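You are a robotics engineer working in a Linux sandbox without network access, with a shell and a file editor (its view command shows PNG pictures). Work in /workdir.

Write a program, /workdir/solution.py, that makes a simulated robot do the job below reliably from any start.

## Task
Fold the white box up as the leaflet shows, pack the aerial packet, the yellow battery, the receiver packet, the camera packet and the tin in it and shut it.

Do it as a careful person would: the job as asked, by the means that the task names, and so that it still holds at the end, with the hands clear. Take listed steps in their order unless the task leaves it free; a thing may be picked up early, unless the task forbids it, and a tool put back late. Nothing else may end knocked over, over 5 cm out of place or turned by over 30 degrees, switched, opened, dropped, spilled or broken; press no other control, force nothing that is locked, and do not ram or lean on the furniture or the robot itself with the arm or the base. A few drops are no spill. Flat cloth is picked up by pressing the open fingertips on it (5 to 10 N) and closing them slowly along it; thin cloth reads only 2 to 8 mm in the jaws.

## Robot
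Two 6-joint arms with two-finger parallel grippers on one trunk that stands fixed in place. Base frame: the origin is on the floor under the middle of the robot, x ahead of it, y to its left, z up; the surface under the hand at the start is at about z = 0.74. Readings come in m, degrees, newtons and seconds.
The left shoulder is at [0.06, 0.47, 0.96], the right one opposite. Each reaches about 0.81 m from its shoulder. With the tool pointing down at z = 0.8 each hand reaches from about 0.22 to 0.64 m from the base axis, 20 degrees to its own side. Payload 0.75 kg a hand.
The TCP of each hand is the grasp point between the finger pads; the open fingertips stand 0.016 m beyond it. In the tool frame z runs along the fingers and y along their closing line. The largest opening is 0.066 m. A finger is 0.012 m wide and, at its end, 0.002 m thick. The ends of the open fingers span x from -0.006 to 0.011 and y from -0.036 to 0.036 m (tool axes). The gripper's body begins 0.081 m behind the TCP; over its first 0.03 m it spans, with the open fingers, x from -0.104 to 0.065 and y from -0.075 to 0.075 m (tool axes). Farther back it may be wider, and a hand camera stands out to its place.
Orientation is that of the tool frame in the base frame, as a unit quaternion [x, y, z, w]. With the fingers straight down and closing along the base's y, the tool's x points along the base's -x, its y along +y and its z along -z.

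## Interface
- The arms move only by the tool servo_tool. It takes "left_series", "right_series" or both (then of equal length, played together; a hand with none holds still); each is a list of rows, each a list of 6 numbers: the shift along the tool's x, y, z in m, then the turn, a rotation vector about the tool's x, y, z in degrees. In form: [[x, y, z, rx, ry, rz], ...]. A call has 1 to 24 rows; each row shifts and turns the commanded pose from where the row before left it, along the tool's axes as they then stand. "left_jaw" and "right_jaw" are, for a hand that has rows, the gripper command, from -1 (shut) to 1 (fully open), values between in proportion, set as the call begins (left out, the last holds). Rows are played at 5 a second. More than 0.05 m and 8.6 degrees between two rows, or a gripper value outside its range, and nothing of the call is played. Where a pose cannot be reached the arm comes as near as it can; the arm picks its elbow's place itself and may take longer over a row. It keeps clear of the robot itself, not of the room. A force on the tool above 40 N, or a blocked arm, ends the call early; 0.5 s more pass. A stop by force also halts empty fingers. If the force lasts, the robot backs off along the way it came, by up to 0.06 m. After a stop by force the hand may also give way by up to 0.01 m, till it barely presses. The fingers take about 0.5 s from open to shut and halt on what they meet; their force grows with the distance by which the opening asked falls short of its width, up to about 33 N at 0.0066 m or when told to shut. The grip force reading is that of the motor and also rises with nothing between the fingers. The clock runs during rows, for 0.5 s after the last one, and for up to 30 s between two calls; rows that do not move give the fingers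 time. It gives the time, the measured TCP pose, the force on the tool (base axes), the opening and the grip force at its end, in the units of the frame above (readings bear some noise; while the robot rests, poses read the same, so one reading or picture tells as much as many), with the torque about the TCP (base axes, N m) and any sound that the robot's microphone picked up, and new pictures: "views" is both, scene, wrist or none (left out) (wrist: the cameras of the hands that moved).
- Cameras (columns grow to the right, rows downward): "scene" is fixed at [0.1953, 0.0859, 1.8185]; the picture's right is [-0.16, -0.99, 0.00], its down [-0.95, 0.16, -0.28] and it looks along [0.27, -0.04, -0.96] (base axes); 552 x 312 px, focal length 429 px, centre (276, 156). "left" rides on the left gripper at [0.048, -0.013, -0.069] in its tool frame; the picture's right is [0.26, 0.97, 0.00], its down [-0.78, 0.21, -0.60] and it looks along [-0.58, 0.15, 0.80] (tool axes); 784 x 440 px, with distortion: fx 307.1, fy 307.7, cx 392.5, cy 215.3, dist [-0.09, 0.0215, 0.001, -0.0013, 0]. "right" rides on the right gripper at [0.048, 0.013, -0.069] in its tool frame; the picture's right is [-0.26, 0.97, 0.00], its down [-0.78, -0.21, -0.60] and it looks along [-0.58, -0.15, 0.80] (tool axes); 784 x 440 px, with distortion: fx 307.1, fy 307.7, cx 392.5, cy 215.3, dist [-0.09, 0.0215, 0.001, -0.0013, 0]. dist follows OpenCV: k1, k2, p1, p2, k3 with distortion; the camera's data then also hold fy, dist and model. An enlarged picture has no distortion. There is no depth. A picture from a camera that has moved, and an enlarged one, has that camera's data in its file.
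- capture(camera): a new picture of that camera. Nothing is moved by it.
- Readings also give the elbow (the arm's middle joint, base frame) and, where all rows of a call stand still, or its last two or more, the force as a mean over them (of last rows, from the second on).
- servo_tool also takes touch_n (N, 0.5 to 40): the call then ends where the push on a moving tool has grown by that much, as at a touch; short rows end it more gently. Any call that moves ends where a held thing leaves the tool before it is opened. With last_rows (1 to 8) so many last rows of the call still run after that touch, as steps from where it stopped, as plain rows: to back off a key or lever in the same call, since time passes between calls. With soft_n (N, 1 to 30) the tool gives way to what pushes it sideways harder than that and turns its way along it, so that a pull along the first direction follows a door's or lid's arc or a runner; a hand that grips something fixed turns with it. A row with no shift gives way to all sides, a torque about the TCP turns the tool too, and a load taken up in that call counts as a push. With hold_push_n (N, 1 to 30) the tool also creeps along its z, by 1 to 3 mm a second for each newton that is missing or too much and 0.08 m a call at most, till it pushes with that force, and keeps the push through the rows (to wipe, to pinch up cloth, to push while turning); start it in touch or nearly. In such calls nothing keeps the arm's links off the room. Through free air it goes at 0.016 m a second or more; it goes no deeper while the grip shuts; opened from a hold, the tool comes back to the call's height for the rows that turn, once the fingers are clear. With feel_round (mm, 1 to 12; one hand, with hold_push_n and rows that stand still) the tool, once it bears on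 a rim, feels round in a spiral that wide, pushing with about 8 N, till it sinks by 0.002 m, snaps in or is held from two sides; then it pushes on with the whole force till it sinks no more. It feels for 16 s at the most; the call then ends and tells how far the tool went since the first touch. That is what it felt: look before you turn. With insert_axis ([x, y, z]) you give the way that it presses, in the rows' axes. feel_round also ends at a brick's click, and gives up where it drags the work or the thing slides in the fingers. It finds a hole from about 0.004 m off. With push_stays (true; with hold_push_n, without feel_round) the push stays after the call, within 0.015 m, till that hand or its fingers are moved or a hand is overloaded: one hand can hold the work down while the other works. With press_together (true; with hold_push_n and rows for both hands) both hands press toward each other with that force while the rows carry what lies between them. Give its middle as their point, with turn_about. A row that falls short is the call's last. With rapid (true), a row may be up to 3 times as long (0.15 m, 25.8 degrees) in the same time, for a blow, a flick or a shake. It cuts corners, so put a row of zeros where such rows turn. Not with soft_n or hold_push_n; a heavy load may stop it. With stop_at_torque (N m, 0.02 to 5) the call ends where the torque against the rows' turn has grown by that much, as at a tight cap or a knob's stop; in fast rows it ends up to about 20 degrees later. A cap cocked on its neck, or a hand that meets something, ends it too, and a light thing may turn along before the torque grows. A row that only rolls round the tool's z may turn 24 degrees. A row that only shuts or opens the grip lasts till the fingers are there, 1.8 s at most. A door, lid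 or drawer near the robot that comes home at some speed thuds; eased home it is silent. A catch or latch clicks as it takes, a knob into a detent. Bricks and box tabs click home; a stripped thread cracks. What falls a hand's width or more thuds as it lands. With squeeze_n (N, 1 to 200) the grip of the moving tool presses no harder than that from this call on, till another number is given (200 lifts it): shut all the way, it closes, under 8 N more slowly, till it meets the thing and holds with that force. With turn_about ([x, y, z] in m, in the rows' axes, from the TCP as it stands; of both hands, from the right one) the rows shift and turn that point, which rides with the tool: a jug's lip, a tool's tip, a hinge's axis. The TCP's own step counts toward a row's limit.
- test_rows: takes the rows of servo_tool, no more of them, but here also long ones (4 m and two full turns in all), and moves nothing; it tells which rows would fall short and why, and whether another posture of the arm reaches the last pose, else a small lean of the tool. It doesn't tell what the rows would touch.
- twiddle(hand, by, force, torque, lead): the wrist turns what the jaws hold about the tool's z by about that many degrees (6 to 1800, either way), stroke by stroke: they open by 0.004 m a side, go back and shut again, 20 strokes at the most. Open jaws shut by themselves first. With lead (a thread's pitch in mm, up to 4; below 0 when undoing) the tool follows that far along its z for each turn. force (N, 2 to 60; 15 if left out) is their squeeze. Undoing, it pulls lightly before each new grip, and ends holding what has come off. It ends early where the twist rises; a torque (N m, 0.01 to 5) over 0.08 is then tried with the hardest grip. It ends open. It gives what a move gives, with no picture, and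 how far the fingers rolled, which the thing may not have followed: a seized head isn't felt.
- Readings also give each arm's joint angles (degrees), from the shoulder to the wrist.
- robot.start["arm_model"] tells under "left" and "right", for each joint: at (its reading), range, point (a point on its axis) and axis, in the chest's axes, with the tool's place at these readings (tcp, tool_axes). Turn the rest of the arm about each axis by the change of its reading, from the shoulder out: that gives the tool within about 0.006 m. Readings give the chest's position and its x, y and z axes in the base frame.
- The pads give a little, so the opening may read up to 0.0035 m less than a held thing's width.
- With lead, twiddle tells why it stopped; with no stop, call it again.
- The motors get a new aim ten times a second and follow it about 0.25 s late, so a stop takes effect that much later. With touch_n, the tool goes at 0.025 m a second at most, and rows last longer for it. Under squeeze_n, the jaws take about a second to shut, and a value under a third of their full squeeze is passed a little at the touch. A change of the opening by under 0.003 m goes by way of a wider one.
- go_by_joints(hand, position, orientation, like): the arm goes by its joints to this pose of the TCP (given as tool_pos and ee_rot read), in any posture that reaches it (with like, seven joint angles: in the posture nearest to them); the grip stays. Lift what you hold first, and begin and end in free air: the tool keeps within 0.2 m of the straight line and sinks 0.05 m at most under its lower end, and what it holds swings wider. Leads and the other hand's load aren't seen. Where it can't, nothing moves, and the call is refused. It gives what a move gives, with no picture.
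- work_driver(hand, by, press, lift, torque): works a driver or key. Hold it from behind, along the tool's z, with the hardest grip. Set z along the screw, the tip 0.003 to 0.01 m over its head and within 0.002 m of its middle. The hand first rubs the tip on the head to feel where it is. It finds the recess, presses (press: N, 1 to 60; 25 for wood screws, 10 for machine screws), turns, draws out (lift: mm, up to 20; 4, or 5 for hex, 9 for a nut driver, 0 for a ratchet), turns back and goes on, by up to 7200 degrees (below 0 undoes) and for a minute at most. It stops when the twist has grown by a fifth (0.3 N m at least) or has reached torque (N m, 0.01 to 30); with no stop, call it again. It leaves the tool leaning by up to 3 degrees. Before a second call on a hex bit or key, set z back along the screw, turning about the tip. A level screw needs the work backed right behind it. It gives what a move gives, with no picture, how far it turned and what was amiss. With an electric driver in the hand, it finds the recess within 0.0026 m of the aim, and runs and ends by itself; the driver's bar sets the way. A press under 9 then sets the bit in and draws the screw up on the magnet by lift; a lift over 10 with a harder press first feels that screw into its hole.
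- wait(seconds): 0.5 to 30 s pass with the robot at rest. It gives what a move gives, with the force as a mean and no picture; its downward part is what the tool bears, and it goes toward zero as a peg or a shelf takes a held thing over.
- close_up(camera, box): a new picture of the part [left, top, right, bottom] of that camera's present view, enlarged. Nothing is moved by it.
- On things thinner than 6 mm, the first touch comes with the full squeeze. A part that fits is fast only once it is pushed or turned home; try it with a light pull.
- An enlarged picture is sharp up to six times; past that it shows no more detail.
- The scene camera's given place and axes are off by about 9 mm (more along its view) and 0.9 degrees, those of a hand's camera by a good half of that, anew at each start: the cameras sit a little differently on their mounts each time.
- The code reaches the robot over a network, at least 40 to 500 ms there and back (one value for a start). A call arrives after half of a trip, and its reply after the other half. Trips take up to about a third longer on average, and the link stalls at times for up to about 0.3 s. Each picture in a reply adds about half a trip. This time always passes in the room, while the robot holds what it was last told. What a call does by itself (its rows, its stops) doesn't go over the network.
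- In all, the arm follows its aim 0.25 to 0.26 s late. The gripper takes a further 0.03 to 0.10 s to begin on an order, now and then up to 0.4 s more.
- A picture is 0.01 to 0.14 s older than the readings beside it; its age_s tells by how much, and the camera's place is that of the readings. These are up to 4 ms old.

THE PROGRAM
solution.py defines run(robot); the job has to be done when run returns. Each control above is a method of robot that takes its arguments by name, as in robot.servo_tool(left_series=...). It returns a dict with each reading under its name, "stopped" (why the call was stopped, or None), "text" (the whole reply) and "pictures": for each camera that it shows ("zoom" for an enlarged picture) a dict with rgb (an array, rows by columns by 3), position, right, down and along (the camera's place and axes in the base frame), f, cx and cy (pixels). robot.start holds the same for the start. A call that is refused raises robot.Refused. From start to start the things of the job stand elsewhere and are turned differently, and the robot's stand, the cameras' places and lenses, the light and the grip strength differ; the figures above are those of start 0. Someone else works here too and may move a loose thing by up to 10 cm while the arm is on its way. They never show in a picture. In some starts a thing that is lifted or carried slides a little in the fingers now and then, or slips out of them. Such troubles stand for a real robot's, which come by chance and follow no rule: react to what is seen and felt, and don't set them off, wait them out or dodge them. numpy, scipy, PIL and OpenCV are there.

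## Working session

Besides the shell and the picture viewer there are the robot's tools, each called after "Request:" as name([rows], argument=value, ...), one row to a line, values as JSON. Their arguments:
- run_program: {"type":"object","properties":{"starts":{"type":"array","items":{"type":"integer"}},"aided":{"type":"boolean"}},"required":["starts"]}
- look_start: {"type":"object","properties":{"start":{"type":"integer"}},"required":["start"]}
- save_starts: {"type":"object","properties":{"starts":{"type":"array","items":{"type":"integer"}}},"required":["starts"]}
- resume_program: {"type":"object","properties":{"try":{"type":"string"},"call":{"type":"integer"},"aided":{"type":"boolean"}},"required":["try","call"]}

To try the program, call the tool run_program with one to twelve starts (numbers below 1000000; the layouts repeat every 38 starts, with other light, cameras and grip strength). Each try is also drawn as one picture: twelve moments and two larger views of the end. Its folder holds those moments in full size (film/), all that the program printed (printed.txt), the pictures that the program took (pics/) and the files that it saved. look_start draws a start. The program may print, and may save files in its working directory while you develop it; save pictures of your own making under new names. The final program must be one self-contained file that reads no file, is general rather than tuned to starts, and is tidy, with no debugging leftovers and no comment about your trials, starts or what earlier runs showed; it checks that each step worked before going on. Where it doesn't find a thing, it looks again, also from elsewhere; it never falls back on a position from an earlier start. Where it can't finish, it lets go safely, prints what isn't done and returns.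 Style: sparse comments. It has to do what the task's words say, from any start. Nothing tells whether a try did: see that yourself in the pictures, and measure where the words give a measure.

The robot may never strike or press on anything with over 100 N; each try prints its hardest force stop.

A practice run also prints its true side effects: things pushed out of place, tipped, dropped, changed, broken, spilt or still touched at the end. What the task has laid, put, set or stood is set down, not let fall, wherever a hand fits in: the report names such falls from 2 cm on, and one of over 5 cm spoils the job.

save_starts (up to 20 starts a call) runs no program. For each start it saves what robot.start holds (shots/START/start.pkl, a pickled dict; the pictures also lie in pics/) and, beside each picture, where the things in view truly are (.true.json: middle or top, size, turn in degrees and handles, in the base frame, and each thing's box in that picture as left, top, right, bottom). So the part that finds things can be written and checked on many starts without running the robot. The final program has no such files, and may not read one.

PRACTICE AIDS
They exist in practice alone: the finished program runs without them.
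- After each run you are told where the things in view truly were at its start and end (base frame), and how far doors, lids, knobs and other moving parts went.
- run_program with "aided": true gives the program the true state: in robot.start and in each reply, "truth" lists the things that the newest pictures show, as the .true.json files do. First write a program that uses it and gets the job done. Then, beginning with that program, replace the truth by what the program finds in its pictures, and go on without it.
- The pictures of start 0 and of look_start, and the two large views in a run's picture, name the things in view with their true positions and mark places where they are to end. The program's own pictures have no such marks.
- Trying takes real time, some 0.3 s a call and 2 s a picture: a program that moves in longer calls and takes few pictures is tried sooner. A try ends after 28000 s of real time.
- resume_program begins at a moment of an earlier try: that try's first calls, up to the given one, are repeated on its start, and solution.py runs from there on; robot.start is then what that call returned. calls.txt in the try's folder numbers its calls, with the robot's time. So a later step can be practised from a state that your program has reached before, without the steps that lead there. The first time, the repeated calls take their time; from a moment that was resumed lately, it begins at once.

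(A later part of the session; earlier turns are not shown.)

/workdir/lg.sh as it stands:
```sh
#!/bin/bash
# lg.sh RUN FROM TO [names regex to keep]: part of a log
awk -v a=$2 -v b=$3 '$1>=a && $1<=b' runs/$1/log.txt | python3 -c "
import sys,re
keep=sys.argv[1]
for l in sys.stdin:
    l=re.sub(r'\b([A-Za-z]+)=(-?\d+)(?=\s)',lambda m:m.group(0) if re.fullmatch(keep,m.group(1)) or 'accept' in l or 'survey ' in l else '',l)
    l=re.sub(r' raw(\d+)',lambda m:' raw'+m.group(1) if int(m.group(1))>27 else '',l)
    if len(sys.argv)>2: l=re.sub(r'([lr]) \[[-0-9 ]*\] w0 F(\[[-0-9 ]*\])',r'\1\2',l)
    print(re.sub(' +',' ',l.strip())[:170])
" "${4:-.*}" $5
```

Request:
run_program(starts=[13,20,24,31,0,1,26,33], aided=true)

```text
start 13: the program crashed; ended at 857 s after 531 calls; force stops 0; side effects: none; picture: runs/057_start13/film.png
truly, at the start (base frame, m): white box middle [0.358, 0.034, 0.741], turned 1.0 degrees; aerial packet middle [0.31, 0.456, 0.751], turned -83.0 degrees; white box inside top [0.358, 0.036, 0.743], turned 1.0 degrees; yellow battery middle [0.54, -0.193, 0.75], turned -65.0 degrees; receiver packet middle [0.563, 0.361, 0.75], turned 23.0 degrees; camera packet middle [0.471, 0.482, 0.751], turned -92.0 degrees; tin middle [0.388, -0.363, 0.751], turned 84.0 degrees; white box left front ear middle [0.235, -0.076, 0.741], turned to -0.0 degrees (shut 90.0, open 0.0); white box left side middle [0.232, 0.031, 0.741], turned to 0.0 degrees (shut 90.0, open 0.0); white box front wall middle [0.36, -0.072, 0.741], turned to -0.0 degrees (shut 90.0, open 0.0); white box wall top middle [0.361, -0.099, 0.741], turned to -0.0 degrees (shut 90.0, open 0.0); white box inner wall middle [0.361, -0.126, 0.741], turned to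 -0.0 degrees (shut 90.0, open 0.0); white box lid flap middle [0.351, 0.336, 0.741], turned to 0.0 degrees (shut 90.0, open 0.0); white box right lid wing middle [0.468, 0.246, 0.741], turned to 0.0 degrees (shut 90.0, open 0.0); white box left back ear middle [0.23, 0.136, 0.741], turned to 0.0 degrees (shut 90.0, open 0.0); white box back wall middle [0.355, 0.14, 0.741], turned to -0.0 degrees (shut 90.0, open 0.0)
truly, at the end (base frame, m): white box middle [0.397, -0.081, 0.742], turned 0.0 degrees; aerial packet middle [0.31, 0.456, 0.751], turned -83.0 degrees; yellow battery middle [0.519, -0.319, 0.75], turned -162.0 degrees; receiver packet middle [0.563, 0.361, 0.75], turned 23.0 degrees; camera packet middle [0.471, 0.482, 0.751], turned -92.0 degrees; white box lid middle [0.397, 0.126, 0.741], turned to 0.0 degrees (shut 90.0, open 0.0); white box back wall middle [0.397, 0.025, 0.742], turned to -0.0 degrees (shut 90.0, open 0.0); white box left back ear middle [0.322, -0.002, 0.766], turned to 88.0 degrees (shut 90.0, open 0.0); white box right lid wing middle [0.494, 0.129, 0.76], turned to 92.4 degrees (shut 90.0, open 0.0); white box left lid wing middle [0.282, 0.129, 0.742], turned to 0.1 degrees (shut 90.0, open 0.0); white box lid flap middle [0.397, 0.222, 0.742], turned to 0.1 degrees (shut 90.0, open 0.0); white box left side middle [0.295, -0.081, 0.766], turned to 88.7 degrees (shut 90.0, open 0.0); white box right side middle [0.499, -0.081, 0.766], turned to 88.7 degrees (shut 90.0, open 0.0); white box wall top middle [0.397, -0.159, 0.79], turned to 80.7 degrees (shut 90.0, open 0.0); white box inner wall middle [0.397, -0.155, 0.767], turned to 98.4 degrees (shut 90.0, open 0.0); white box left front ear middle [0.324, -0.159, 0.766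], turned to 89.6 degrees (shut 90.0, open 0.0)
truly, parts that move: white box left front ear turns from 90 (shut) to 0 (open) degrees: -0 at the start, -16.3 to 163.5 on the way, 89.6 at the end; white box left side turns from 90 (shut) to 0 (open) degrees: 0 at the start, 0 to 141.9 on the way, 88.7 at the end; white box front wall turns from 90 (shut) to 0 (open) degrees: -0 at the start, -0 to 92.3 on the way, 89.5 at the end; white box wall top turns from 90 (shut) to 0 (open) degrees: -0 at the start, -0.1 to 97.9 on the way, 80.7 at the end; white box inner wall turns from 90 (shut) to 0 (open) degrees: -0 at the start, -0.1 to 110.8 on the way, 98.4 at the end; white box lid flap turns from 90 (shut) to 0 (open) degrees: 0 at the start, -0.2 to 0.1 on the way, 0.1 at the end; white box right lid wing turns from 90 (shut) to 0 (open) degrees: 0 at the start, 0 to 157.7 on the way, 92.4 at the end; white box left back ear turns from 90 (shut) to 0 (open) degrees: 0 at the start, -16.2 to 162.3 on the way, 88 at the end
 530 FAILED Trouble(Refused('it found no way there; nothing moved')) jump:265 < travel:288 < travel:971 < park:980 < travel:970 < top_view:1058 < <genexpr>:1139 < survey:1139 < insist:1026 < ensure:1810 < wings:1848 < run:2010
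Traceback (most recent call last):
  File "solution.py", line 2016, in run
    job.bench.retreat(); job.bench.park(*job.bench.rig.arms.values())
                         ~~~~~~~~~~~~~~^^^^^^^^^^^^^^^^^^^^^^^^^^^^^^
  File "solution.py", line 980, in park
    self.travel(arm, REST[arm.side])
    ~~~~~~~~~~~^^^^^^^^^^^^^^^^^^^^^
  File "solution.py", line 971, in travel
    self.rig.travel(arm, pose)
    ~~~~~~~~~~~~~~~^^^^^^^^^^^
  File "solution.py", line 288, in travel
    self.jump(arm, stop)
    ~~~~~~~~~^^^^^^^^^^^
  File "solution.py", line 265, in jump
    raise Trouble(refusal) from None
<run_path>.Trouble: it found no way there; nothing moved

start 20: the program ran to its end; ended at 2213 s after 1336 calls; force stops 0; side effects: none; picture: runs/057_start20/film.png
truly, at the start (base frame, m): white box middle [0.342, -0.096, 0.741], turned 26.0 degrees; aerial packet middle [0.391, 0.242, 0.751], turned -58.0 degrees; white box inside top [0.341, -0.094, 0.743], turned 26.0 degrees; yellow battery middle [0.442, -0.307, 0.75], turned -167.0 degrees; receiver packet middle [0.296, 0.43, 0.75], turned 128.0 degrees; camera packet middle [0.288, 0.289, 0.751], turned 160.0 degrees; tin middle [0.53, -0.382, 0.751], turned 85.0 degrees; white box right lid wing middle [0.354, 0.143, 0.741], turned to 0.0 degrees (shut 90.0, open 0.0); white box right back ear middle [0.409, 0.054, 0.741], turned to 0.0 degrees (shut 90.0, open 0.0); white box lid middle [0.252, 0.09, 0.741], turned to -0.0 degrees (shut 90.0, open 0.0); white box lid flap middle [0.21, 0.176, 0.741], turned to 0.0 degrees (shut 90.0, open 0.0); white box back wall middle [0.296, -0.001, 0.741], turned to -0.0 degrees (shut 90.0, open 0.0); white box left side middle [0.229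, -0.151, 0.741], turned to 0.0 degrees (shut 90.0, open 0.0); white box left back ear middle [0.183, -0.056, 0.741], turned to 0.0 degrees (shut 90.0, open 0.0); white box right side middle [0.455, -0.041, 0.741], turned to 0.0 degrees (shut 90.0, open 0.0); white box front wall middle [0.388, -0.191, 0.741], turned to -0.0 degrees (shut 90.0, open 0.0)
truly, at the end (base frame, m): white box middle [0.409, -0.071, 0.741], turned -2.0 degrees; white box inside top [0.409, -0.07, 0.743], turned -2.0 degrees; tin middle [0.465, -0.029, 0.754], turned 164.0 degrees; white box wall top middle [0.406, -0.15, 0.79], turned to 80.9 degrees (shut 90.0, open 0.0); white box front wall middle [0.406, -0.153, 0.766], turned to 89.5 degrees (shut 90.0, open 0.0); white box inner wall middle [0.406, -0.146, 0.767], turned to 98.1 degrees (shut 90.0, open 0.0); white box lid flap middle [0.406, -0.141, 0.763], turned to 84.8 degrees (shut 90.0, open 0.0); white box lid middle [0.409, -0.064, 0.786], turned to 94.9 degrees (shut 90.0, open 0.0); white box left side middle [0.307, -0.068, 0.766], turned to 89.6 degrees (shut 90.0, open 0.0); white box left lid wing middle [0.312, -0.063, 0.768], turned to 89.9 degrees (shut 90.0, open 0.0); white box right lid wing middle [0.505, -0.07, 0.768], turned to 92.9 degrees (shut 90.0, open 0.0); white box right side middle [0.51, -0.075, 0.766], turned to 89.6 degrees (shut 90.0, open 0.0); white box back wall middle [0.412, 0.011, 0.766], turned to 87.6 degrees (shut 90.0, open 0.0); white box right back ear middle [0.486, 0.004, 0.766], turned to 89.8 degrees (shut 90.0, open 0.0); leaflet middle [0.679, 0.038, 0.873], turned -86.0 degrees; parcel middle [0.743, 0.43, 0.815], turned -86.0 degrees
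truly, parts that move: white box right lid wing turns from 90 (shut) to 0 (open) degrees: 0 at the start, 0 to 159.3 on the way, 92.9 at the end; white box right back ear turns from 90 (shut) to 0 (open) degrees: 0 at the start, -7.3 to 163 on the way, 89.8 at the end; white box lid turns from 90 (shut) to 0 (open) degrees: -0 at the start, -0.2 to 94.9 on the way, 94.9 at the end; white box lid flap turns from 90 (shut) to 0 (open) degrees: 0 at the start, -0.1 to 110 on the way, 84.8 at the end; white box back wall turns from 90 (shut) to 0 (open) degrees: -0 at the start, -0.1 to 90.5 on the way, 87.6 at the end; white box left side turns from 90 (shut) to 0 (open) degrees: 0 at the start, 0 to 143.8 on the way, 89.6 at the end; white box left back ear turns from 90 (shut) to 0 (open) degrees: 0 at the start, -21.6 to 162 on the way, 89.3 at the end; white box right side turns from 90 (shut) to 0 (open) degrees: 0 at the start, 0 to 138.1 on the way, 89.6 at the end
1335 DONE t=2211

start 24: the program ran to its end; ended at 1416 s after 784 calls; force stops 0; side effects: none; picture: runs/057_start24/film.png
truly, at the start (base frame, m): white box middle [0.412, -0.004, 0.741], turned 156.0 degrees; aerial packet middle [0.514, 0.416, 0.751], turned -180.0 degrees; white box inside top [0.411, -0.006, 0.743], turned 156.0 degrees; yellow battery middle [0.54, -0.279, 0.75], turned 3.0 degrees; receiver packet middle [0.35, 0.418, 0.75], turned -70.0 degrees; camera packet middle [0.561, 0.234, 0.751], turned 0.0 degrees; white box right front ear middle [0.342, 0.145, 0.741], turned to -0.0 degrees (shut 90.0, open 0.0); white box inner wall middle [0.478, 0.141, 0.741], turned to -0.0 degrees (shut 90.0, open 0.0); white box back wall middle [0.368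, -0.101, 0.741], turned to -0.0 degrees (shut 90.0, open 0.0); white box wall top middle [0.467, 0.117, 0.741], turned to -0.0 degrees (shut 90.0, open 0.0); white box lid middle [0.326, -0.192, 0.741], turned to 0.0 degrees (shut 90.0, open 0.0); white box front wall middle [0.455, 0.092, 0.741], turned to -0.0 degrees (shut 90.0, open 0.0); white box right back ear middle [0.254, -0.048, 0.741], turned to 0.0 degrees (shut 90.0, open 0.0); white box right lid wing middle [0.22, -0.147, 0.741], turned to 0.0 degrees (shut 90.0, open 0.0); white box left back ear middle [0.482, -0.152, 0.741], turned to 0.0 degrees (shut 90.0, open 0.0); white box right side middle [0.297, 0.048, 0.741], turned to 0.0 degrees (shut 90.0, open 0.0)
truly, at the end (base frame, m): white box middle [0.411, 0.067, 0.741], turned -178.0 degrees; white box inside top [0.411, 0.066, 0.743], turned -178.0 degrees; white box wall top middle [0.409, 0.146, 0.79], turned to 81.2 degrees (shut 90.0, open 0.0); white box front wall middle [0.408, 0.149, 0.766], turned to 89.5 degrees (shut 90.0, open 0.0); white box inner wall middle [0.409, 0.142, 0.767], turned to 97.9 degrees (shut 90.0, open 0.0); white box lid flap middle [0.409, 0.137, 0.763], turned to 84.9 degrees (shut 90.0, open 0.0); white box lid middle [0.411, 0.06, 0.786], turned to 94.9 degrees (shut 90.0, open 0.0); white box right side middle [0.309, 0.064, 0.766], turned to 89.6 degrees (shut 90.0, open 0.0); white box right lid wing middle [0.314, 0.059, 0.768], turned to 90.9 degrees (shut 90.0, open 0.0); white box left lid wing middle [0.507, 0.065, 0.768], turned to 93.0 degrees (shut 90.0, open 0.0); white box left side middle [0.513, 0.07, 0.766], turned to 89.6 degrees (shut 90.0, open 0.0); white box back wall middle [0.414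, -0.015, 0.766], turned to 87.6 degrees (shut 90.0, open 0.0); leaflet middle [0.758, -0.121, 0.873], turned -98.0 degrees
truly, parts that move: white box right front ear turns from 90 (shut) to 0 (open) degrees: -0 at the start, -12.9 to 160.5 on the way, 89.6 at the end; white box inner wall turns from 90 (shut) to 0 (open) degrees: -0 at the start, -0.7 to 110.2 on the way, 97.9 at the end; white box back wall turns from 90 (shut) to 0 (open) degrees: -0 at the start, -0.1 to 90.6 on the way, 87.6 at the end; white box wall top turns from 90 (shut) to 0 (open) degrees: -0 at the start, -0.8 to 97.1 on the way, 81.2 at the end; white box lid turns from 90 (shut) to 0 (open) degrees: 0 at the start, -0.3 to 94.9 on the way, 94.9 at the end; white box front wall turns from 90 (shut) to 0 (open) degrees: -0 at the start, -0 to 93.4 on the way, 89.5 at the end; white box right back ear turns from 90 (shut) to 0 (open) degrees: 0 at the start, -12.8 to 164 on the way, 89.8 at the end; white box right lid wing turns from 90 (shut) to 0 (open) degrees: 0 at the start, 0 to 155.5 on the way, 90.9 at the end
 783 DONE t=1414

start 31: the program ran to its end; ended at 739 s after 536 calls; force stops 0; side effects: none; picture: runs/057_start31/film.png
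truly, at the start (base frame, m): white box middle [0.322, -0.138, 0.741], turned 11.0 degrees; aerial packet middle [0.303, 0.448, 0.751], turned -11.0 degrees; white box inside top [0.322, -0.137, 0.743], turned 11.0 degrees; yellow battery middle [0.504, -0.418, 0.75], turned 165.0 degrees; receiver packet middle [0.443, 0.185, 0.75], turned 58.0 degrees; camera packet middle [0.53, 0.219, 0.751], turned -149.0 degrees; tin middle [0.535, -0.274, 0.751], turned 82.0 degrees; white box lid flap middle [0.264, 0.158, 0.741], turned to 0.0 degrees (shut 90.0, open 0.0); white box lid middle [0.283, 0.064, 0.741], turned to -0.0 degrees (shut 90.0, open 0.0); white box right lid wing middle [0.395, 0.089, 0.741], turned to 0.0 degrees (shut 90.0, open 0.0); white box back wall middle [0.302, -0.034, 0.741], turned to -0.0 degrees (shut 90.0, open 0.0); white box left lid wing middle [0.169, 0.045, 0.741], turned to 0.0 degrees (shut 90.0, open 0.0); white box right back ear middle [0.425, -0.011, 0.741], turned to 0.0 degrees (shut 90.0, open 0.0); white box left side middle [0.199, -0.162, 0.741], turned to 0.0 degrees (shut 90.0, open 0.0); white box left back ear middle [0.179, -0.059, 0.741], turned to 0.0 degrees (shut 90.0, open 0.0); white box front wall middle [0.342, -0.242, 0.741], turned to -0.0 degrees (shut 90.0, open 0.0)
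truly, at the end (base frame, m): white box middle [0.409, -0.064, 0.742], turned 3.0 degrees; white box inside top [0.409, -0.062, 0.743], turned 3.0 degrees; yellow battery middle [0.504, -0.418, 0.75], turned 165.0 degrees; camera packet middle [0.512, 0.422, 0.751], turned 174.0 degrees; tin middle [0.392, -0.407, 0.751], turned 69.0 degrees; white box wall top middle [0.414, -0.142, 0.79], turned to 79.5 degrees (shut 90.0, open 0.0); white box lid flap middle [0.392, 0.238, 0.742], turned to 0.1 degrees (shut 90.0, open 0.0); white box front wall middle [0.414, -0.145, 0.766], turned to 89.5 degrees (shut 90.0, open 0.0); white box inner wall middle [0.414, -0.138, 0.767], turned to 99.5 degrees (shut 90.0, open 0.0); white box lid middle [0.398, 0.142, 0.741], turned to 0.0 degrees (shut 90.0, open 0.0); white box left lid wing middle [0.282, 0.139, 0.742], turned to 0.2 degrees (shut 90.0, open 0.0); white box right front ear middle [0.487, -0.138, 0.766], turned to 89.6 degrees (shut 90.0, open 0.0); white box right lid wing middle [0.493, 0.151, 0.76], turned to 94.6 degrees (shut 90.0, open 0.0); white box left side middle [0.308, -0.07, 0.766], turned to 88.7 degrees (shut 90.0, open 0.0); white box back wall middle [0.403, 0.042, 0.742], turned to -0.0 degrees (shut 90.0, open 0.0); white box left back ear middle [0.33, 0.011, 0.766], turned to 87.5 degrees (shut 90.0, open 0.0)
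truly, parts that move: white box lid flap turns from 90 (shut) to 0 (open) degrees: 0 at the start, -0.1 to 0.1 on the way, 0.1 at the end; white box lid turns from 90 (shut) to 0 (open) degrees: -0 at the start, -0.3 to 0.1 on the way, 0 at the end; white box right lid wing turns from 90 (shut) to 0 (open) degrees: 0 at the start, 0 to 161 on the way, 94.6 at the end; white box back wall turns from 90 (shut) to 0 (open) degrees: -0 at the start, -0.1 to 0.3 on the way, -0 at the end; white box left lid wing turns from 90 (shut) to 0 (open) degrees: 0 at the start, 0 to 0.2 on the way, 0.2 at the end; white box right back ear turns from 90 (shut) to 0 (open) degrees: 0 at the start, -8.5 to 158.8 on the way, 86.4 at the end; white box left side turns from 90 (shut) to 0 (open) degrees: 0 at the start, 0 to 143.1 on the way, 88.7 at the end; white box left back ear turns from 90 (shut) to 0 (open) degrees: 0 at the start, -19.7 to 163.2 on the way, 87.5 at the end
 534 FAILED Trouble(Refused('it found no way there; nothing moved')) jump:265 < travel:288 < travel:971 < park:980 < travel:970 < top_view:1058 < <genexpr>:1139 < survey:1139 < insist:1026 < ensure:1810 < wings:1848 < run:2010

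start 0: the program ran to its end; ended at 1243 s after 737 calls; force stops 0; side effects: none; picture: runs/057_start0/film.png
truly, at the start (base frame, m): white box middle [0.462, -0.034, 0.741], turned -1.0 degrees; aerial packet middle [0.364, 0.449, 0.751], turned 26.0 degrees; white box inside top [0.463, -0.032, 0.743], turned -1.0 degrees; yellow battery middle [0.47, -0.42, 0.75], turned 4.0 degrees; receiver packet middle [0.505, 0.443, 0.75], turned 167.0 degrees; camera packet middle [0.335, 0.306, 0.751], turned -78.0 degrees; tin middle [0.592, -0.32, 0.751], turned -103.0 degrees; white box lid flap middle [0.466, 0.268, 0.741], turned to 0.0 degrees (shut 90.0, open 0.0); white box lid middle [0.465, 0.172, 0.741], turned to 0.0 degrees (shut 90.0, open 0.0); white box left front ear middle [0.336, -0.14, 0.741], turned to -0.0 degrees (shut 90.0, open 0.0); white box left side middle [0.337, -0.032, 0.741], turned to 0.0 degrees (shut 90.0, open 0.0); white box left lid wing middle [0.35, 0.177, 0.741], turned to 0.0 degrees (shut 90.0, open 0.0); white box right lid wing middle [0.581, 0.174, 0.741], turned to 0.0 degrees (shut 90.0, open 0.0); white box front wall middle [0.461, -0.14, 0.741], turned to -0.0 degrees (shut 90.0, open 0.0); white box wall top middle [0.461, -0.167, 0.741], turned to -0.0 degrees (shut 90.0, open 0.0); white box inner wall middle [0.46, -0.194, 0.741], turned to -0.0 degrees (shut 90.0, open 0.0)
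truly, at the end (base frame, m): white box middle [0.405, -0.068, 0.741], turned -3.0 degrees; white box inside top [0.405, -0.067, 0.743], turned -3.0 degrees; tin middle [0.462, -0.027, 0.754], turned -20.0 degrees; white box wall top middle [0.402, -0.147, 0.79], turned to 79.9 degrees (shut 90.0, open 0.0); white box front wall middle [0.402, -0.15, 0.766], turned to 89.5 degrees (shut 90.0, open 0.0); white box inner wall middle [0.402, -0.143, 0.767], turned to 99.2 degrees (shut 90.0, open 0.0); white box lid flap middle [0.402, -0.138, 0.763], turned to 84.9 degrees (shut 90.0, open 0.0); white box lid middle [0.406, -0.061, 0.786], turned to 94.8 degrees (shut 90.0, open 0.0); white box left side middle [0.304, -0.064, 0.766], turned to 89.6 degrees (shut 90.0, open 0.0); white box left lid wing middle [0.309, -0.059, 0.768], turned to 91.8 degrees (shut 90.0, open 0.0); white box right lid wing middle [0.501, -0.068, 0.768], turned to 93.1 degrees (shut 90.0, open 0.0); white box right side middle [0.507, -0.073, 0.766], turned to 89.6 degrees (shut 90.0, open 0.0); white box back wall middle [0.409, 0.014, 0.766], turned to 87.6 degrees (shut 90.0, open 0.0); white box right back ear middle [0.483, 0.007, 0.766], turned to 89.9 degrees (shut 90.0, open 0.0)
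truly, parts that move: white box lid flap turns from 90 (shut) to 0 (open) degrees: 0 at the start, -0.1 to 109.6 on the way, 84.9 at the end; white box lid turns from 90 (shut) to 0 (open) degrees: 0 at the start, -0.2 to 94.8 on the way, 94.8 at the end; white box left front ear turns from 90 (shut) to 0 (open) degrees: -0 at the start, -15.8 to 161.4 on the way, 89.6 at the end; white box left side turns from 90 (shut) to 0 (open) degrees: 0 at the start, 0 to 141.8 on the way, 89.6 at the end; white box left lid wing turns from 90 (shut) to 0 (open) degrees: 0 at the start, 0 to 156.9 on the way, 91.8 at the end; white box right lid wing turns from 90 (shut) to 0 (open) degrees: 0 at the start, 0 to 159.2 on the way, 93.1 at the end; white box front wall turns from 90 (shut) to 0 (open) degrees: -0 at the start, -0 to 91.7 on the way, 89.5 at the end; white box wall top turns from 90 (shut) to 0 (open) degrees: -0 at the start, -0.1 to 97.7 on the way, 79.9 at the end
 736 DONE t=1241

start 1: the program ran to its end; ended at 1436 s after 858 calls; force stops 0; side effects: none; picture: runs/057_start1/film.png
truly, at the start (base frame, m): white box middle [0.346, -0.079, 0.741], turned 25.0 degrees; aerial packet middle [0.379, 0.455, 0.751], turned 0.0 degrees; white box inside top [0.345, -0.078, 0.743], turned 25.0 degrees; yellow battery middle [0.522, -0.29, 0.75], turned 83.0 degrees; receiver packet middle [0.281, 0.438, 0.75], turned 110.0 degrees; camera packet middle [0.395, 0.263, 0.751], turned 1.0 degrees; tin middle [0.373, -0.332, 0.751], turned -180.0 degrees; white box back wall middle [0.301, 0.017, 0.741], turned to -0.0 degrees (shut 90.0, open 0.0); white box front wall middle [0.39, -0.175, 0.741], turned to -0.0 degrees (shut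 90.0, open 0.0); white box left side middle [0.232, -0.132, 0.741], turned to 0.0 degrees (shut 90.0, open 0.0); white box right side middle [0.46, -0.026, 0.741], turned to 0.0 degrees (shut 90.0, open 0.0); white box wall top middle [0.402, -0.2, 0.741], turned to -0.0 degrees (shut 90.0, open 0.0); white box left back ear middle [0.188, -0.037, 0.741], turned to 0.0 degrees (shut 90.0, open 0.0); white box right back ear middle [0.415, 0.069, 0.741], turned to 0.0 degrees (shut 90.0, open 0.0); white box left front ear middle [0.277, -0.23, 0.741], turned to -0.0 degrees (shut 90.0, open 0.0); white box inner wall middle [0.413, -0.224, 0.741], turned to -0.0 degrees (shut 90.0, open 0.0)
truly, at the end (base frame, m): white box middle [0.395, -0.077, 0.741], turned -4.0 degrees; aerial packet middle [0.389, -0.076, 0.754], turned -94.0 degrees; white box inside top [0.395, -0.075, 0.743], turned -4.0 degrees; yellow battery middle [0.448, -0.103, 0.753], turned 89.0 degrees; receiver packet middle [0.339, -0.105, 0.753], turned -95.0 degrees; camera packet middle [0.342, -0.036, 0.754], turned -95.0 degrees; tin middle [0.453, -0.041, 0.754], turned -103.0 degrees; white box lid flap middle [0.41, 0.109, 0.917], turned to 52.6 degrees (shut 90.0, open 0.0); white box wall top middle [0.389, -0.155, 0.79], turned to 82.5 degrees (shut 90.0, open 0.0); white box lid middle [0.408, 0.082, 0.831], turned to 35.5 degrees (shut 90.0, open 0.0); white box front wall middle [0.389, -0.159, 0.766], turned to 89.4 degrees (shut 90.0, open 0.0); white box inner wall middle [0.39, -0.152, 0.767], turned to 96.6 degrees (shut 90.0, open 0.0); white box left lid wing middle [0.31, 0.075, 0.842], turned to 90.6 degrees (shut 90.0, open 0.0); white box right lid wing middle [0.502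, 0.06, 0.842], turned to 93.1 degrees (shut 90.0, open 0.0); white box left side middle [0.294, -0.069, 0.766], turned to 88.8 degrees (shut 90.0, open 0.0); white box right side middle [0.497, -0.085, 0.766], turned to 88.8 degrees (shut 90.0, open 0.0)
truly, parts that move: white box back wall turns from 90 (shut) to 0 (open) degrees: -0 at the start, -0.1 to 66.7 on the way, 29.1 at the end; white box front wall turns from 90 (shut) to 0 (open) degrees: -0 at the start, -0.1 to 93.3 on the way, 89.4 at the end; white box left side turns from 90 (shut) to 0 (open) degrees: 0 at the start, 0 to 142.3 on the way, 88.8 at the end; white box right side turns from 90 (shut) to 0 (open) degrees: 0 at the start, 0 to 140 on the way, 88.8 at the end; white box wall top turns from 90 (shut) to 0 (open) degrees: -0 at the start, -0.2 to 97.3 on the way, 82.5 at the end; white box left back ear turns from 90 (shut) to 0 (open) degrees: 0 at the start, -17.2 to 161.8 on the way, 88.2 at the end; white box right back ear turns from 90 (shut) to 0 (open) degrees: 0 at the start, -11.3 to 163.4 on the way, 87.1 at the end; white box left front ear turns from 90 (shut) to 0 (open) degrees: -0 at the start, -17.2 to 162.2 on the way, 89.6 at the end
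 820   TRACK FAILED
 830   TRACK FAILED
 840   TRACK FAILED
 850   TRACK FAILED
 856 FAILED Trouble('it would not stay') ensure:1812 < lid:1863 < run:2010

start 26: the program ran to its end; ended at 1102 s after 825 calls; force stops 9, the hardest at 43 N; side effects: none; picture: runs/057_start26/film.png
truly, at the start (base frame, m): white box middle [0.293, -0.151, 0.741], turned -22.0 degrees; aerial packet middle [0.472, 0.209, 0.751], turned 12.0 degrees; white box inside top [0.294, -0.149, 0.743], turned -22.0 degrees; yellow battery middle [0.441, -0.319, 0.75], turned -111.0 degrees; receiver packet middle [0.291, 0.215, 0.75], turned -5.0 degrees; camera packet middle [0.357, 0.326, 0.751], turned 90.0 degrees; tin middle [0.381, -0.508, 0.751], turned -109.0 degrees; white box lid middle [0.371, 0.04, 0.741], turned to 0.0 degrees (shut 90.0, open 0.0); white box left lid wing middle [0.265, 0.086, 0.741], turned to 0.0 degrees (shut 90.0, open 0.0); white box lid flap middle [0.407, 0.13, 0.741], turned to 0.0 degrees (shut 90.0, open 0.0); white box back wall middle [0.333, -0.053, 0.741], turned to -0.0 degrees (shut 90.0, open 0.0); white box left back ear middle [0.216, -0.006, 0.741], turned to 0.0 degrees (shut 90.0, open 0.0); white box right lid wing middle [0.479, 0.0, 0.741], turned to 0.0 degrees (shut 90.0, open 0.0); white box right front ear middle [0.37, -0.297, 0.741], turned to -0.0 degrees (shut 90.0, open 0.0); white box right back ear middle [0.449, -0.1, 0.741], turned to 0.0 degrees (shut 90.0, open 0.0); white box front wall middle [0.254, -0.249, 0.741], turned to -0.0 degrees (shut 90.0, open 0.0)
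truly, at the end (base frame, m): white box middle [0.385, -0.079, 0.741], turned 3.0 degrees; aerial packet middle [0.497, 0.342, 0.751], turned -16.0 degrees; white box inside top [0.385, -0.077, 0.743], turned 3.0 degrees; yellow battery middle [0.497, -0.338, 0.75], turned -163.0 degrees; receiver packet middle [0.319, 0.442, 0.75], turned -6.0 degrees; camera packet middle [0.356, 0.341, 0.751], turned 157.0 degrees; tin middle [0.381, -0.508, 0.751], turned -109.0 degrees; white box inner wall middle [0.391, -0.178, 0.811], turned to 15.6 degrees (shut 90.0, open 0.0); white box wall top middle [0.392, -0.186, 0.786], turned to 36.3 degrees (shut 90.0, open 0.0); white box front wall middle [0.391, -0.173, 0.762], turned to 57.5 degrees (shut 90.0, open 0.0); white box left front ear middle [0.312, -0.165, 0.771], turned to 83.6 degrees (shut 90.0, open 0.0); white box lid flap middle [0.367, 0.223, 0.742], turned to 0.0 degrees (shut 90.0, open 0.0); white box right front ear middle [0.467, -0.154, 0.771], turned to 86.2 degrees (shut 90.0, open 0.0); white box lid middle [0.373, 0.127, 0.741], turned to -0.0 degrees (shut 90.0, open 0.0); white box left side middle [0.279, -0.085, 0.765], turned to 78.6 degrees (shut 90.0, open 0.0); white box left lid wing middle [0.258, 0.123, 0.742], turned to 0.0 degrees (shut 90.0, open 0.0)
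truly, parts that move: white box lid turns from 90 (shut) to 0 (open) degrees: 0 at the start, -0.4 to 0 on the way, -0 at the end; white box left lid wing turns from 90 (shut) to 0 (open) degrees: 0 at the start, 0 to 0.1 on the way, 0 at the end; white box lid flap turns from 90 (shut) to 0 (open) degrees: 0 at the start, -0.1 to 0 on the way, 0 at the end; white box back wall turns from 90 (shut) to 0 (open) degrees: -0 at the start, -0 to 0.4 on the way, -0 at the end; white box left back ear turns from 90 (shut) to 0 (open) degrees: 0 at the start, -13.8 to 161.8 on the way, 85.3 at the end; white box right lid wing turns from 90 (shut) to 0 (open) degrees: 0 at the start, 0 to 0.1 on the way, 0.1 at the end; white box right front ear turns from 90 (shut) to 0 (open) degrees: -0 at the start, -8.5 to 162 on the way, 86.2 at the end; white box right back ear turns from 90 (shut) to 0 (open) degrees: 0 at the start, -8.5 to 161.4 on the way, 85 at the end
 823 FAILED Trouble('it would not stay') ensure:1812 < front:1843 < run:2010

start 33: the program ran to its end; ended at 1435 s after 887 calls; force stops 0; side effects: none; picture: runs/057_start33/film.png
truly, at the start (base frame, m): white box middle [0.468, -0.106, 0.741], turned 37.0 degrees; aerial packet middle [0.567, 0.172, 0.751], turned 43.0 degrees; white box inside top [0.467, -0.105, 0.743], turned 37.0 degrees; yellow battery middle [0.334, -0.473, 0.75], turned 159.0 degrees; receiver packet middle [0.339, 0.286, 0.75], turned -27.0 degrees; camera packet middle [0.605, 0.072, 0.751], turned -84.0 degrees; tin middle [0.299, -0.583, 0.751], turned -25.0 degrees; white box left front ear middle [0.434, -0.268, 0.741], turned to -0.0 degrees (shut 90.0, open 0.0); white box left side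 middle [0.368, -0.182, 0.741], turned to 0.0 degrees (shut 90.0, open 0.0); white box inner wall middle [0.565, -0.233, 0.741], turned to -0.0 degrees (shut 90.0, open 0.0); white box wall top middle [0.549, -0.212, 0.741], turned to -0.0 degrees (shut 90.0, open 0.0); white box front wall middle [0.532, -0.19, 0.741], turned to -0.0 degrees (shut 90.0, open 0.0); white box left back ear middle [0.305, -0.098, 0.741], turned to 0.0 degrees (shut 90.0, open 0.0); white box right front ear middle [0.633, -0.115, 0.741], turned to -0.0 degrees (shut 90.0, open 0.0)
truly, at the end (base frame, m): white box middle [0.405, -0.063, 0.741], turned -3.0 degrees; white box inside top [0.405, -0.061, 0.743], turned -3.0 degrees; tin middle [0.461, -0.023, 0.754], turned 97.0 degrees; white box wall top middle [0.402, -0.141, 0.79], turned to 80.5 degrees (shut 90.0, open 0.0); white box front wall middle [0.402, -0.144, 0.766], turned to 89.5 degrees (shut 90.0, open 0.0); white box inner wall middle [0.402, -0.137, 0.767], turned to 98.6 degrees (shut 90.0, open 0.0); white box lid flap middle [0.402, -0.133, 0.763], turned to 85.0 degrees (shut 90.0, open 0.0); white box lid middle [0.406, -0.056, 0.786], turned to 94.7 degrees (shut 90.0, open 0.0); white box left side middle [0.304, -0.058, 0.766], turned to 89.6 degrees (shut 90.0, open 0.0); white box right lid wing middle [0.502, -0.062, 0.768], turned to 92.8 degrees (shut 90.0, open 0.0); white box back wall middle [0.409, 0.02, 0.766], turned to 87.7 degrees (shut 90.0, open 0.0); white box right side middle [0.507, -0.067, 0.766], turned to 89.6 degrees (shut 90.0, open 0.0); white box right back ear middle [0.483, 0.012, 0.766], turned to 90.0 degrees (shut 90.0, open 0.0)
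truly, parts that move: white box left front ear turns from 90 (shut) to 0 (open) degrees: -0 at the start, -16.3 to 162.3 on the way, 89.6 at the end; white box left side turns from 90 (shut) to 0 (open) degrees: 0 at the start, 0 to 142 on the way, 89.6 at the end; white box inner wall turns from 90 (shut) to 0 (open) degrees: -0 at the start, -1.3 to 111.2 on the way, 98.6 at the end; white box wall top turns from 90 (shut) to 0 (open) degrees: -0 at the start, -0.2 to 97.4 on the way, 80.5 at the end; white box front wall turns from 90 (shut) to 0 (open) degrees: -0 at the start, -0 to 92.2 on the way, 89.5 at the end; white box left back ear turns from 90 (shut) to 0 (open) degrees: 0 at the start, -16.2 to 163.9 on the way, 89.6 at the end; white box right front ear turns from 90 (shut) to 0 (open) degrees: -0 at the start, -7.5 to 163.9 on the way, 89.6 at the end; white box right lid wing turns from 90 (shut) to 0 (open) degrees: 0 at the start, 0 to 159 on the way, 92.8 at the end
 886 DONE t=1433
```

```bash
cd /workdir; for r in 13 31 20 24 0 1 26 33; do echo "== $r"; grep -E "Trying|REFUSED|!!|latch|<<<|FAILED|== |out of reach" runs/057_start$r/log.txt | grep -v "left the tool" | sed -E 's/ [A-Za-z]+=-?[0-9]+( |$)/ /g; s/ [A-Za-z]+=-?[0-9]+( |$)/ /g; s/ +/ /g' | grep -v "== " | cut -c1-110 | awk '{k=$2 $3 $4 $5; if(k!=p) printf "%s;", $0; else printf ".";p=k}' | cut -c1-1500; echo; done
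```

```text
== 13
 172 >> right hand out of reach, approached as far as the arm can: row 2 (row 2: the arm would meet the robot'; 172 Trying again: right hand out of reach, approached as far as the arm can: row 2 (row 2: the arm would meet; 399 latch True NS=89 FBE=86; 525 REFUSED go_by_joints it found no way there; nothing moved; 525 Trying again: it found no way there; nothing moved; 528 REFUSED go_by_joints it found no way there; nothing moved; 528 Trying again: it found no way there; nothing moved; 529 REFUSED go_by_joints it found no way there; nothing moved; 529 Trying again: it found no way there; nothing moved; 530 REFUSED go_by_joints it found no way there; nothing moved; 530 FAILED Trouble(Refused('it found no way there; nothing moved')) jump:265 < travel:288 < travel:971 < park; 531 REFUSED go_by_joints it found no way there; nothing moved;

== 31
 459 latch True NS=89 FBE=86; 470 REFUSED go_by_joints it found no way there; nothing moved; 470 Trying again: it found no way there; nothing moved; 471 REFUSED go_by_joints it found no way there; nothing moved; 471 Trying again: it found no way there; nothing moved; 529 REFUSED go_by_joints it found no way there; nothing moved; 529 Trying again: it found no way there; nothing moved; 532 REFUSED go_by_joints it found no way there; nothing moved; 532 Trying again: it found no way there; nothing moved; 533 REFUSED go_by_joints it found no way there; nothing moved; 533 Trying again: it found no way there; nothing moved; 534 REFUSED go_by_joints it found no way there; nothing moved; 534 FAILED Trouble(Refused('it found no way there; nothing moved')) jump:265 < travel:288 < travel:971 < park;

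== 20
 181 REFUSED go_by_joints it found no way there; nothing moved; 181 Trying again: it found no way there; nothing moved; 419 survey front=53(52) rim=45(58) inner=38(24) <<<; 447 Trying again: the inner wall is stuck; 455 survey front=52(51) rim=48(55) inner=30(24) <<<; 488 latch True NS=89 FBE=86; 758 Trying again: the aerial packet was not gripped;

== 24
 376 latch True NS=89 FFE=90 ; 564 REFUSED go_by_joints it found no way there; nothing moved; 564 Trying again: it found no way there; nothing moved;

== 0
 348 latch True NS=89 FBE=86;

== 1
 405 latch True NS=89 FBE=87; 820 TRACK FAILED; 820 Trying again: the box is not where it was; 830 TRACK FAILED; 830 Trying again: the box is not where it was; 840 TRACK FAILED; 840 Trying again: the box is not where it was; 850 TRACK FAILED; 850 Trying again: the box is not where it was; 856 FAILED Trouble('it would not stay') ensure:1812 < lid:1863 < run:2010;

== 26
 104 !! stopped in row 2 (left hand): the force on the tool passed its limit at 41 N (the readings are from ;.... 641 Trying again: stopped in row 2 (right hand): the force on the tool passed its limit at 40 N (the readings; 649 survey front=44(52) rim=45(31) inner=2(15) <<<; 676 !! stopped in row 2 (right hand): the force on the tool passed its limit at 41 N (the readings are from; 676 Trying again: stopped in row 2 (right hand): the force on the tool passed its limit at 41 N (the readings; 684 survey front=57(57) rim=43(33) inner=3(15) <<<; 711 !! stopped in row 2 (right hand): the force on the tool passed its limit at 41 N (the readings are from; 711 Trying again: stopped in row 2 (right hand): the force on the tool passed its limit at 41 N (the readings; 719 survey front=57(57) rim=44(33) inner=3(15) <<<; 743 !! stopped in row 2 (right hand): the force on the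 tool passed its limit at 40 N (the readings are from; 743 Trying again: stopped in row 2 (right hand): the force on the tool passed its limit at 40 N (the readings; 751 survey front=57(57) rim=43(33) inner=3(15) <<<; 777 Trying again: the inner wall is stuck; 785 survey front=57(56) rim=45(36) inner=4(16) <<<; 815 !! stopped in row 2 (right hand): the force on the tool passed its limit at 41 N (the readings are from; 815 Trying again: stopped in row 2 (right hand): the force on the tool passed its limit at 41 N (the readings; 823 survey front=58(58) rim=39(36) inner=11(16) <<<; 823 FAILED Trouble('it would not stay')

== 33
 462 latch True NS=89 FBE=87;
```

```bash
cd /workdir && ./lg.sh 057_start13 519 526 'NW|FW' | cut -c1-150; sed -n '524,527p' runs/057_start13/calls.txt | cut -c1-330; echo; ./lg.sh 057_start31 464 472 xx| cut -c1-150; sed -n '469,472p' runs/057_start31/calls.txt | cut -c1-330; echo;  ./lg.sh 057_start20 176 182 xx| cut -c1-150; sed -n '180,182p' runs/057_start20/calls.txt | cut -c1-330; echo; ./lg.sh 057_start24 560 565 xx| cut -c1-150; sed -n '563,565p' runs/057_start24/calls.txt | cut -c1-330; echo;  ./lg.sh 057_start13 168 174 xx| cut -c1-200; grep -h "out of reach" runs/057_start13/printed.txt | head -2
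```

```text
523 shot l survey/<genexpr>/top_view true FW=92
523 accept 0.72 94 place [399. -78.9 -0.1] err [ 2. 4.1 -0.1] NW=-1(0)
523 survey NW=-1(0)
523 slide [399. -78.9 -0.1] -> [398. -67. 0.]
524 r [-2 210 103] w0 F[-1 0 -2] FW=92
525 REFUSED go_by_joints it found no way there; nothing moved
525 Trying again: it found no way there; nothing moved
524 852.2 s servo_tool
525 854.1 s servo_tool
526 855.9 s servo_tool

464 l [-2 48 7] w0 F[1 1 23] | r [12 -69 168] w66 F[-4 -4 -2]
466 shot r survey/<genexpr>/top_view true
466 accept 0.53 94 place [408.9 -65.7 1.9] err [ 2.9 1.3 -0.1]
466 survey
466 == fold the wings up
467 CK stage
468 CK ensure
469 l [-3 39 115] w0 F[1 -0 -3]
470 REFUSED go_by_joints it found no way there; nothing moved
470 Trying again: it found no way there; nothing moved
471 REFUSED go_by_joints it found no way there; nothing moved
471 Trying again: it found no way there; nothing moved
469 660.0 s servo_tool
470 662.0 s go_by_joints
471 663.4 s servo_tool
472 664.5 s wait

178 shot r survey/<genexpr>/top_view true
178 accept 0.82 135 place [387.7 -75.5 1.3] err [-7.3 0.5 0.3] FS=82(82)
178 survey FS=82(82)
179 CK ensure
179 slide [387.7 -75.5 1.3] -> [398. -67. 0.]
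180 l [-0 24 100] w0 F[1 -1 -3]
181 REFUSED go_by_joints it found no way there; nothing moved
181 Trying again: it found no way there; nothing moved
180 298.1 s servo_tool
181 300.1 s servo_tool
182 301.9 s servo_tool

561 shot r survey/<genexpr>/top_view true
561 accept 0.70 152 place [403.4 67.7 0.8] err [ 1.4 -3.3 -0.2] flap=55(56)
561 survey flap=55(56)
561 == pack the things
562 CK stage
563 l [-14 204 103] w0 F[-1 -1 -3]
564 REFUSED go_by_joints it found no way there; nothing moved
564 Trying again: it found no way there; nothing moved
563 1013.8 s servo_tool
564 1015.9 s servo_tool
565 1017.9 s servo_tool

169 l [0 22 8] w0 F[-1 -4 23] | r [-123 -26 36] w66 F[1 0 2]
171 shot r fold_side/fold/look true
171 accept 0.93 127 place [392.1 -60.6 -2.5] err [ 1.1 1.4 -0.5] NS=0(0)
172 >> right hand out of reach, approached as far as the arm can: row 2 (row 2: the arm would meet the robot's body; short by 0.008 m and 0.0 degre
172 Trying again: right hand out of reach, approached as far as the arm can: row 2 (row 2: the arm would meet the robot's body; short by 0.008 m and 0.0 degrees)
```

```bash
cd /workdir && grep -E "!!" runs/057_start26/log.txt | grep -v "left the tool" | cut -c1-60; grep -n "CK" runs/057_start26/log.txt | tail -3; ./lg.sh 057_start26 606 642 'front|rim|inner|NS|FS|NFE|FFE' h | cut -c1-130
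```

```text
 104 !! stopped in row 2 (left hand): the force on the tool 
 132 !! stopped in row 2 (left hand): the force on the tool 
 160 !! stopped in row 2 (left hand): the force on the tool 
 188 !! stopped in row 2 (left hand): the force on the tool 
 641 !! stopped in row 2 (right hand): the force on the tool
 676 !! stopped in row 2 (right hand): the force on the tool
 711 !! stopped in row 2 (right hand): the force on the tool
 743 !! stopped in row 2 (right hand): the force on the tool
 815 !! stopped in row 2 (right hand): the force on the tool
356: 538 CK ensure t=729
378: 559 CK stage t=762
379: 560 CK ensure t=763
606 l[2 -4 20] | r [-1 -155 5] w66 F[-3 -4 5] front=1 inner=-1 NS=81 NFE=83 FFE=86
607 l[2 -4 19] | r [0 -155 6] w66 F[-7 -7 9] front=1 inner=-1 NS=81 NFE=83 FFE=86
608 l[0 3 23] | r [-0 -148 6] w66 F[-4 -13 6] front=1 inner=-1 NS=81 NFE=83 FFE=86
609 l[0 7 23] | r [0 -148 6] w66 F[-1 -11 -4] front=1 inner=-1 NS=81 NFE=83 FFE=86
610 l[-1 7 23] | r [0 -148 11] w66 F[1 -11 -4] front=3 rim=1 NS=81 NFE=83 FFE=86
611 l[-1 6 23] | r [0 -147 19] w66 F[-1 -11 -3] front=4 rim=4 inner=3 NS=81 NFE=83 FFE=86
612 l[-1 6 23] | r [1 -145 26] w66 F[0 -11 -3] front=6 rim=7 inner=6 NS=81 NFE=83 FFE=86
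613 l[-1 6 22] | r [-0 -144 32] w66 F[-1 -12 -2] front=7 rim=10 inner=9 NS=81 NFE=83 FFE=86
614 l[-0 6 22] | r [0 -140 41] w66 F[1 -11 -2] front=10 rim=12 inner=11 NS=81 NFE=83 FFE=86
615 l[-1 8 22] | r [1 -137 47] w66 F[-0 -11 -1] front=11 rim=15 inner=13 NS=81 NFE=83 FFE=86
616 l[-0 8 20] | r [0 -131 54] w66 F[1 -9 -2] front=13 rim=22 inner=14 NS=81 NFE=83 FFE=86
617 l[1 7 21] | r [-1 -123 59] w66 F[2 -6 -2] front=13 rim=32 inner=14 NS=81 NFE=83 FFE=86
617 pry front (11, 35) False turned 29 push 14 front=13 rim=32 inner=14 NS=81 NFE=83 FFE=86
618 l[-0 -1 20] | r [-1 -157 70] w66 F[-0 -0 -3] rim=11 NS=81 FS=83 FFE=86
620 shot r run/get_under/look true rim=11 NS=81 FS=83 FFE=86
620 accept 0.83 45 place [370.9 -66.2 0.9] err [ 0.9 -2.2 -1.1] front=0(0) rim=14(11) inner=-3(-0)
621 l[-1 -0 22] | r[-3 -1 2] rim=11 NS=81 FS=83 FFE=86
622 l[-0 -0 21] | r[-4 -1 2] rim=11 NS=81 FS=83 FFE=86
623 l[-2 5 25] | r[-1 -6 -1] front=25 rim=38 inner=11 NS=81 NFE=83 FFE=86
624 l[-1 9 24] | r [1 -135 50] w56 F[-3 -5 3] front=50 rim=31 inner=7 NS=81 NFE=83 FFE=86
625 l[-1 8 23] | r [2 -133 50] w56 F[1 -3 3] front=51 rim=30 inner=7 NS=81 NFE=83 FFE=86
626 l[-1 6 23] | r [1 -115 56] w56 F[-0 -3 -2] front=67 rim=29 inner=6 NS=81 NFE=84 FFE=86
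627 l[-2 7 23] | r [1 -98 60] w56 F[-4 -4 3] front=80 rim=27 inner=5 NS=81 NFE=87 FFE=88
628 l[-1 7 22] | r [2 -78 60] w48 F[-3 -3 1] front=86 rim=25 inner=4 NS=81 NFE=89 FFE=89
629 l[-1 9 21] | r [2 -71 58] w47 F[-2 -5 2] front=91 rim=32 inner=7 NS=81 NFE=96 FFE=97
630 l[-1 10 21] | r [2 -66 54] w45 F[-1 -3 3] front=93 rim=44 inner=11 NS=80 NFE=106 FFE=110
631 l[-1 10 21] | r [2 -67 54] w45 F[-2 -1 6] front=92 rim=44 inner=11 NS=80 NFE=105 FFE=109
632 l[-1 10 21] | r [3 -68 54] w45 F[-1 -2 7] front=92 rim=44 inner=11 NS=80 NFE=104 FFE=108
633 l[-1 8 21] | r [3 -69 49] w43 F[-3 -2 9] front=92 rim=58 inner=11 NS=82 NFE=104 FFE=106
634 l[-0 11 23] | r [4 -69 49] w42 F[-3 -7 9] front=92 rim=59 inner=11 NS=82 NFE=105 FFE=106
635 l[-1 11 23] | r [4 -69 49] w42 F[-1 -6 5] front=92 rim=59 inner=11 NS=82 NFE=105 FFE=106
636 l[1 7 21] | r [3 -67 48] w40 F[-7 -12 22] front=92 rim=56 inner=24 NS=82 NFE=107 FFE=107
637 l[-0 10 22] | r [3 -67 47] w40 F[-6 -12 22] front=92 rim=56 inner=27 NS=83 NFE=107 FFE=107
638 l[-1 10 22] | r [3 -67 46] w40 F[-3 -12 23] front=92 rim=57 inner=29 NS=83 NFE=107 FFE=107
639 l[-2 11 23] | r [2 -67 45] w40 F[5 -4 14] front=92 rim=58 inner=29 NS=83 NFE=108 FFE=107
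640 l[-1 9 21] | r [3 -67 47] w40 F[-7 -18 30] raw34 front=92 rim=58 inner=32 NS=84 NFE=108 FFE=107
641 !! stopped in row 2 (right hand): the force on the tool passed its limit at 40 N (the readings are from
641 Trying again: stopped in row 2 (right hand): the force on the tool passed its limit at 40 N (the readings are from after the s
```

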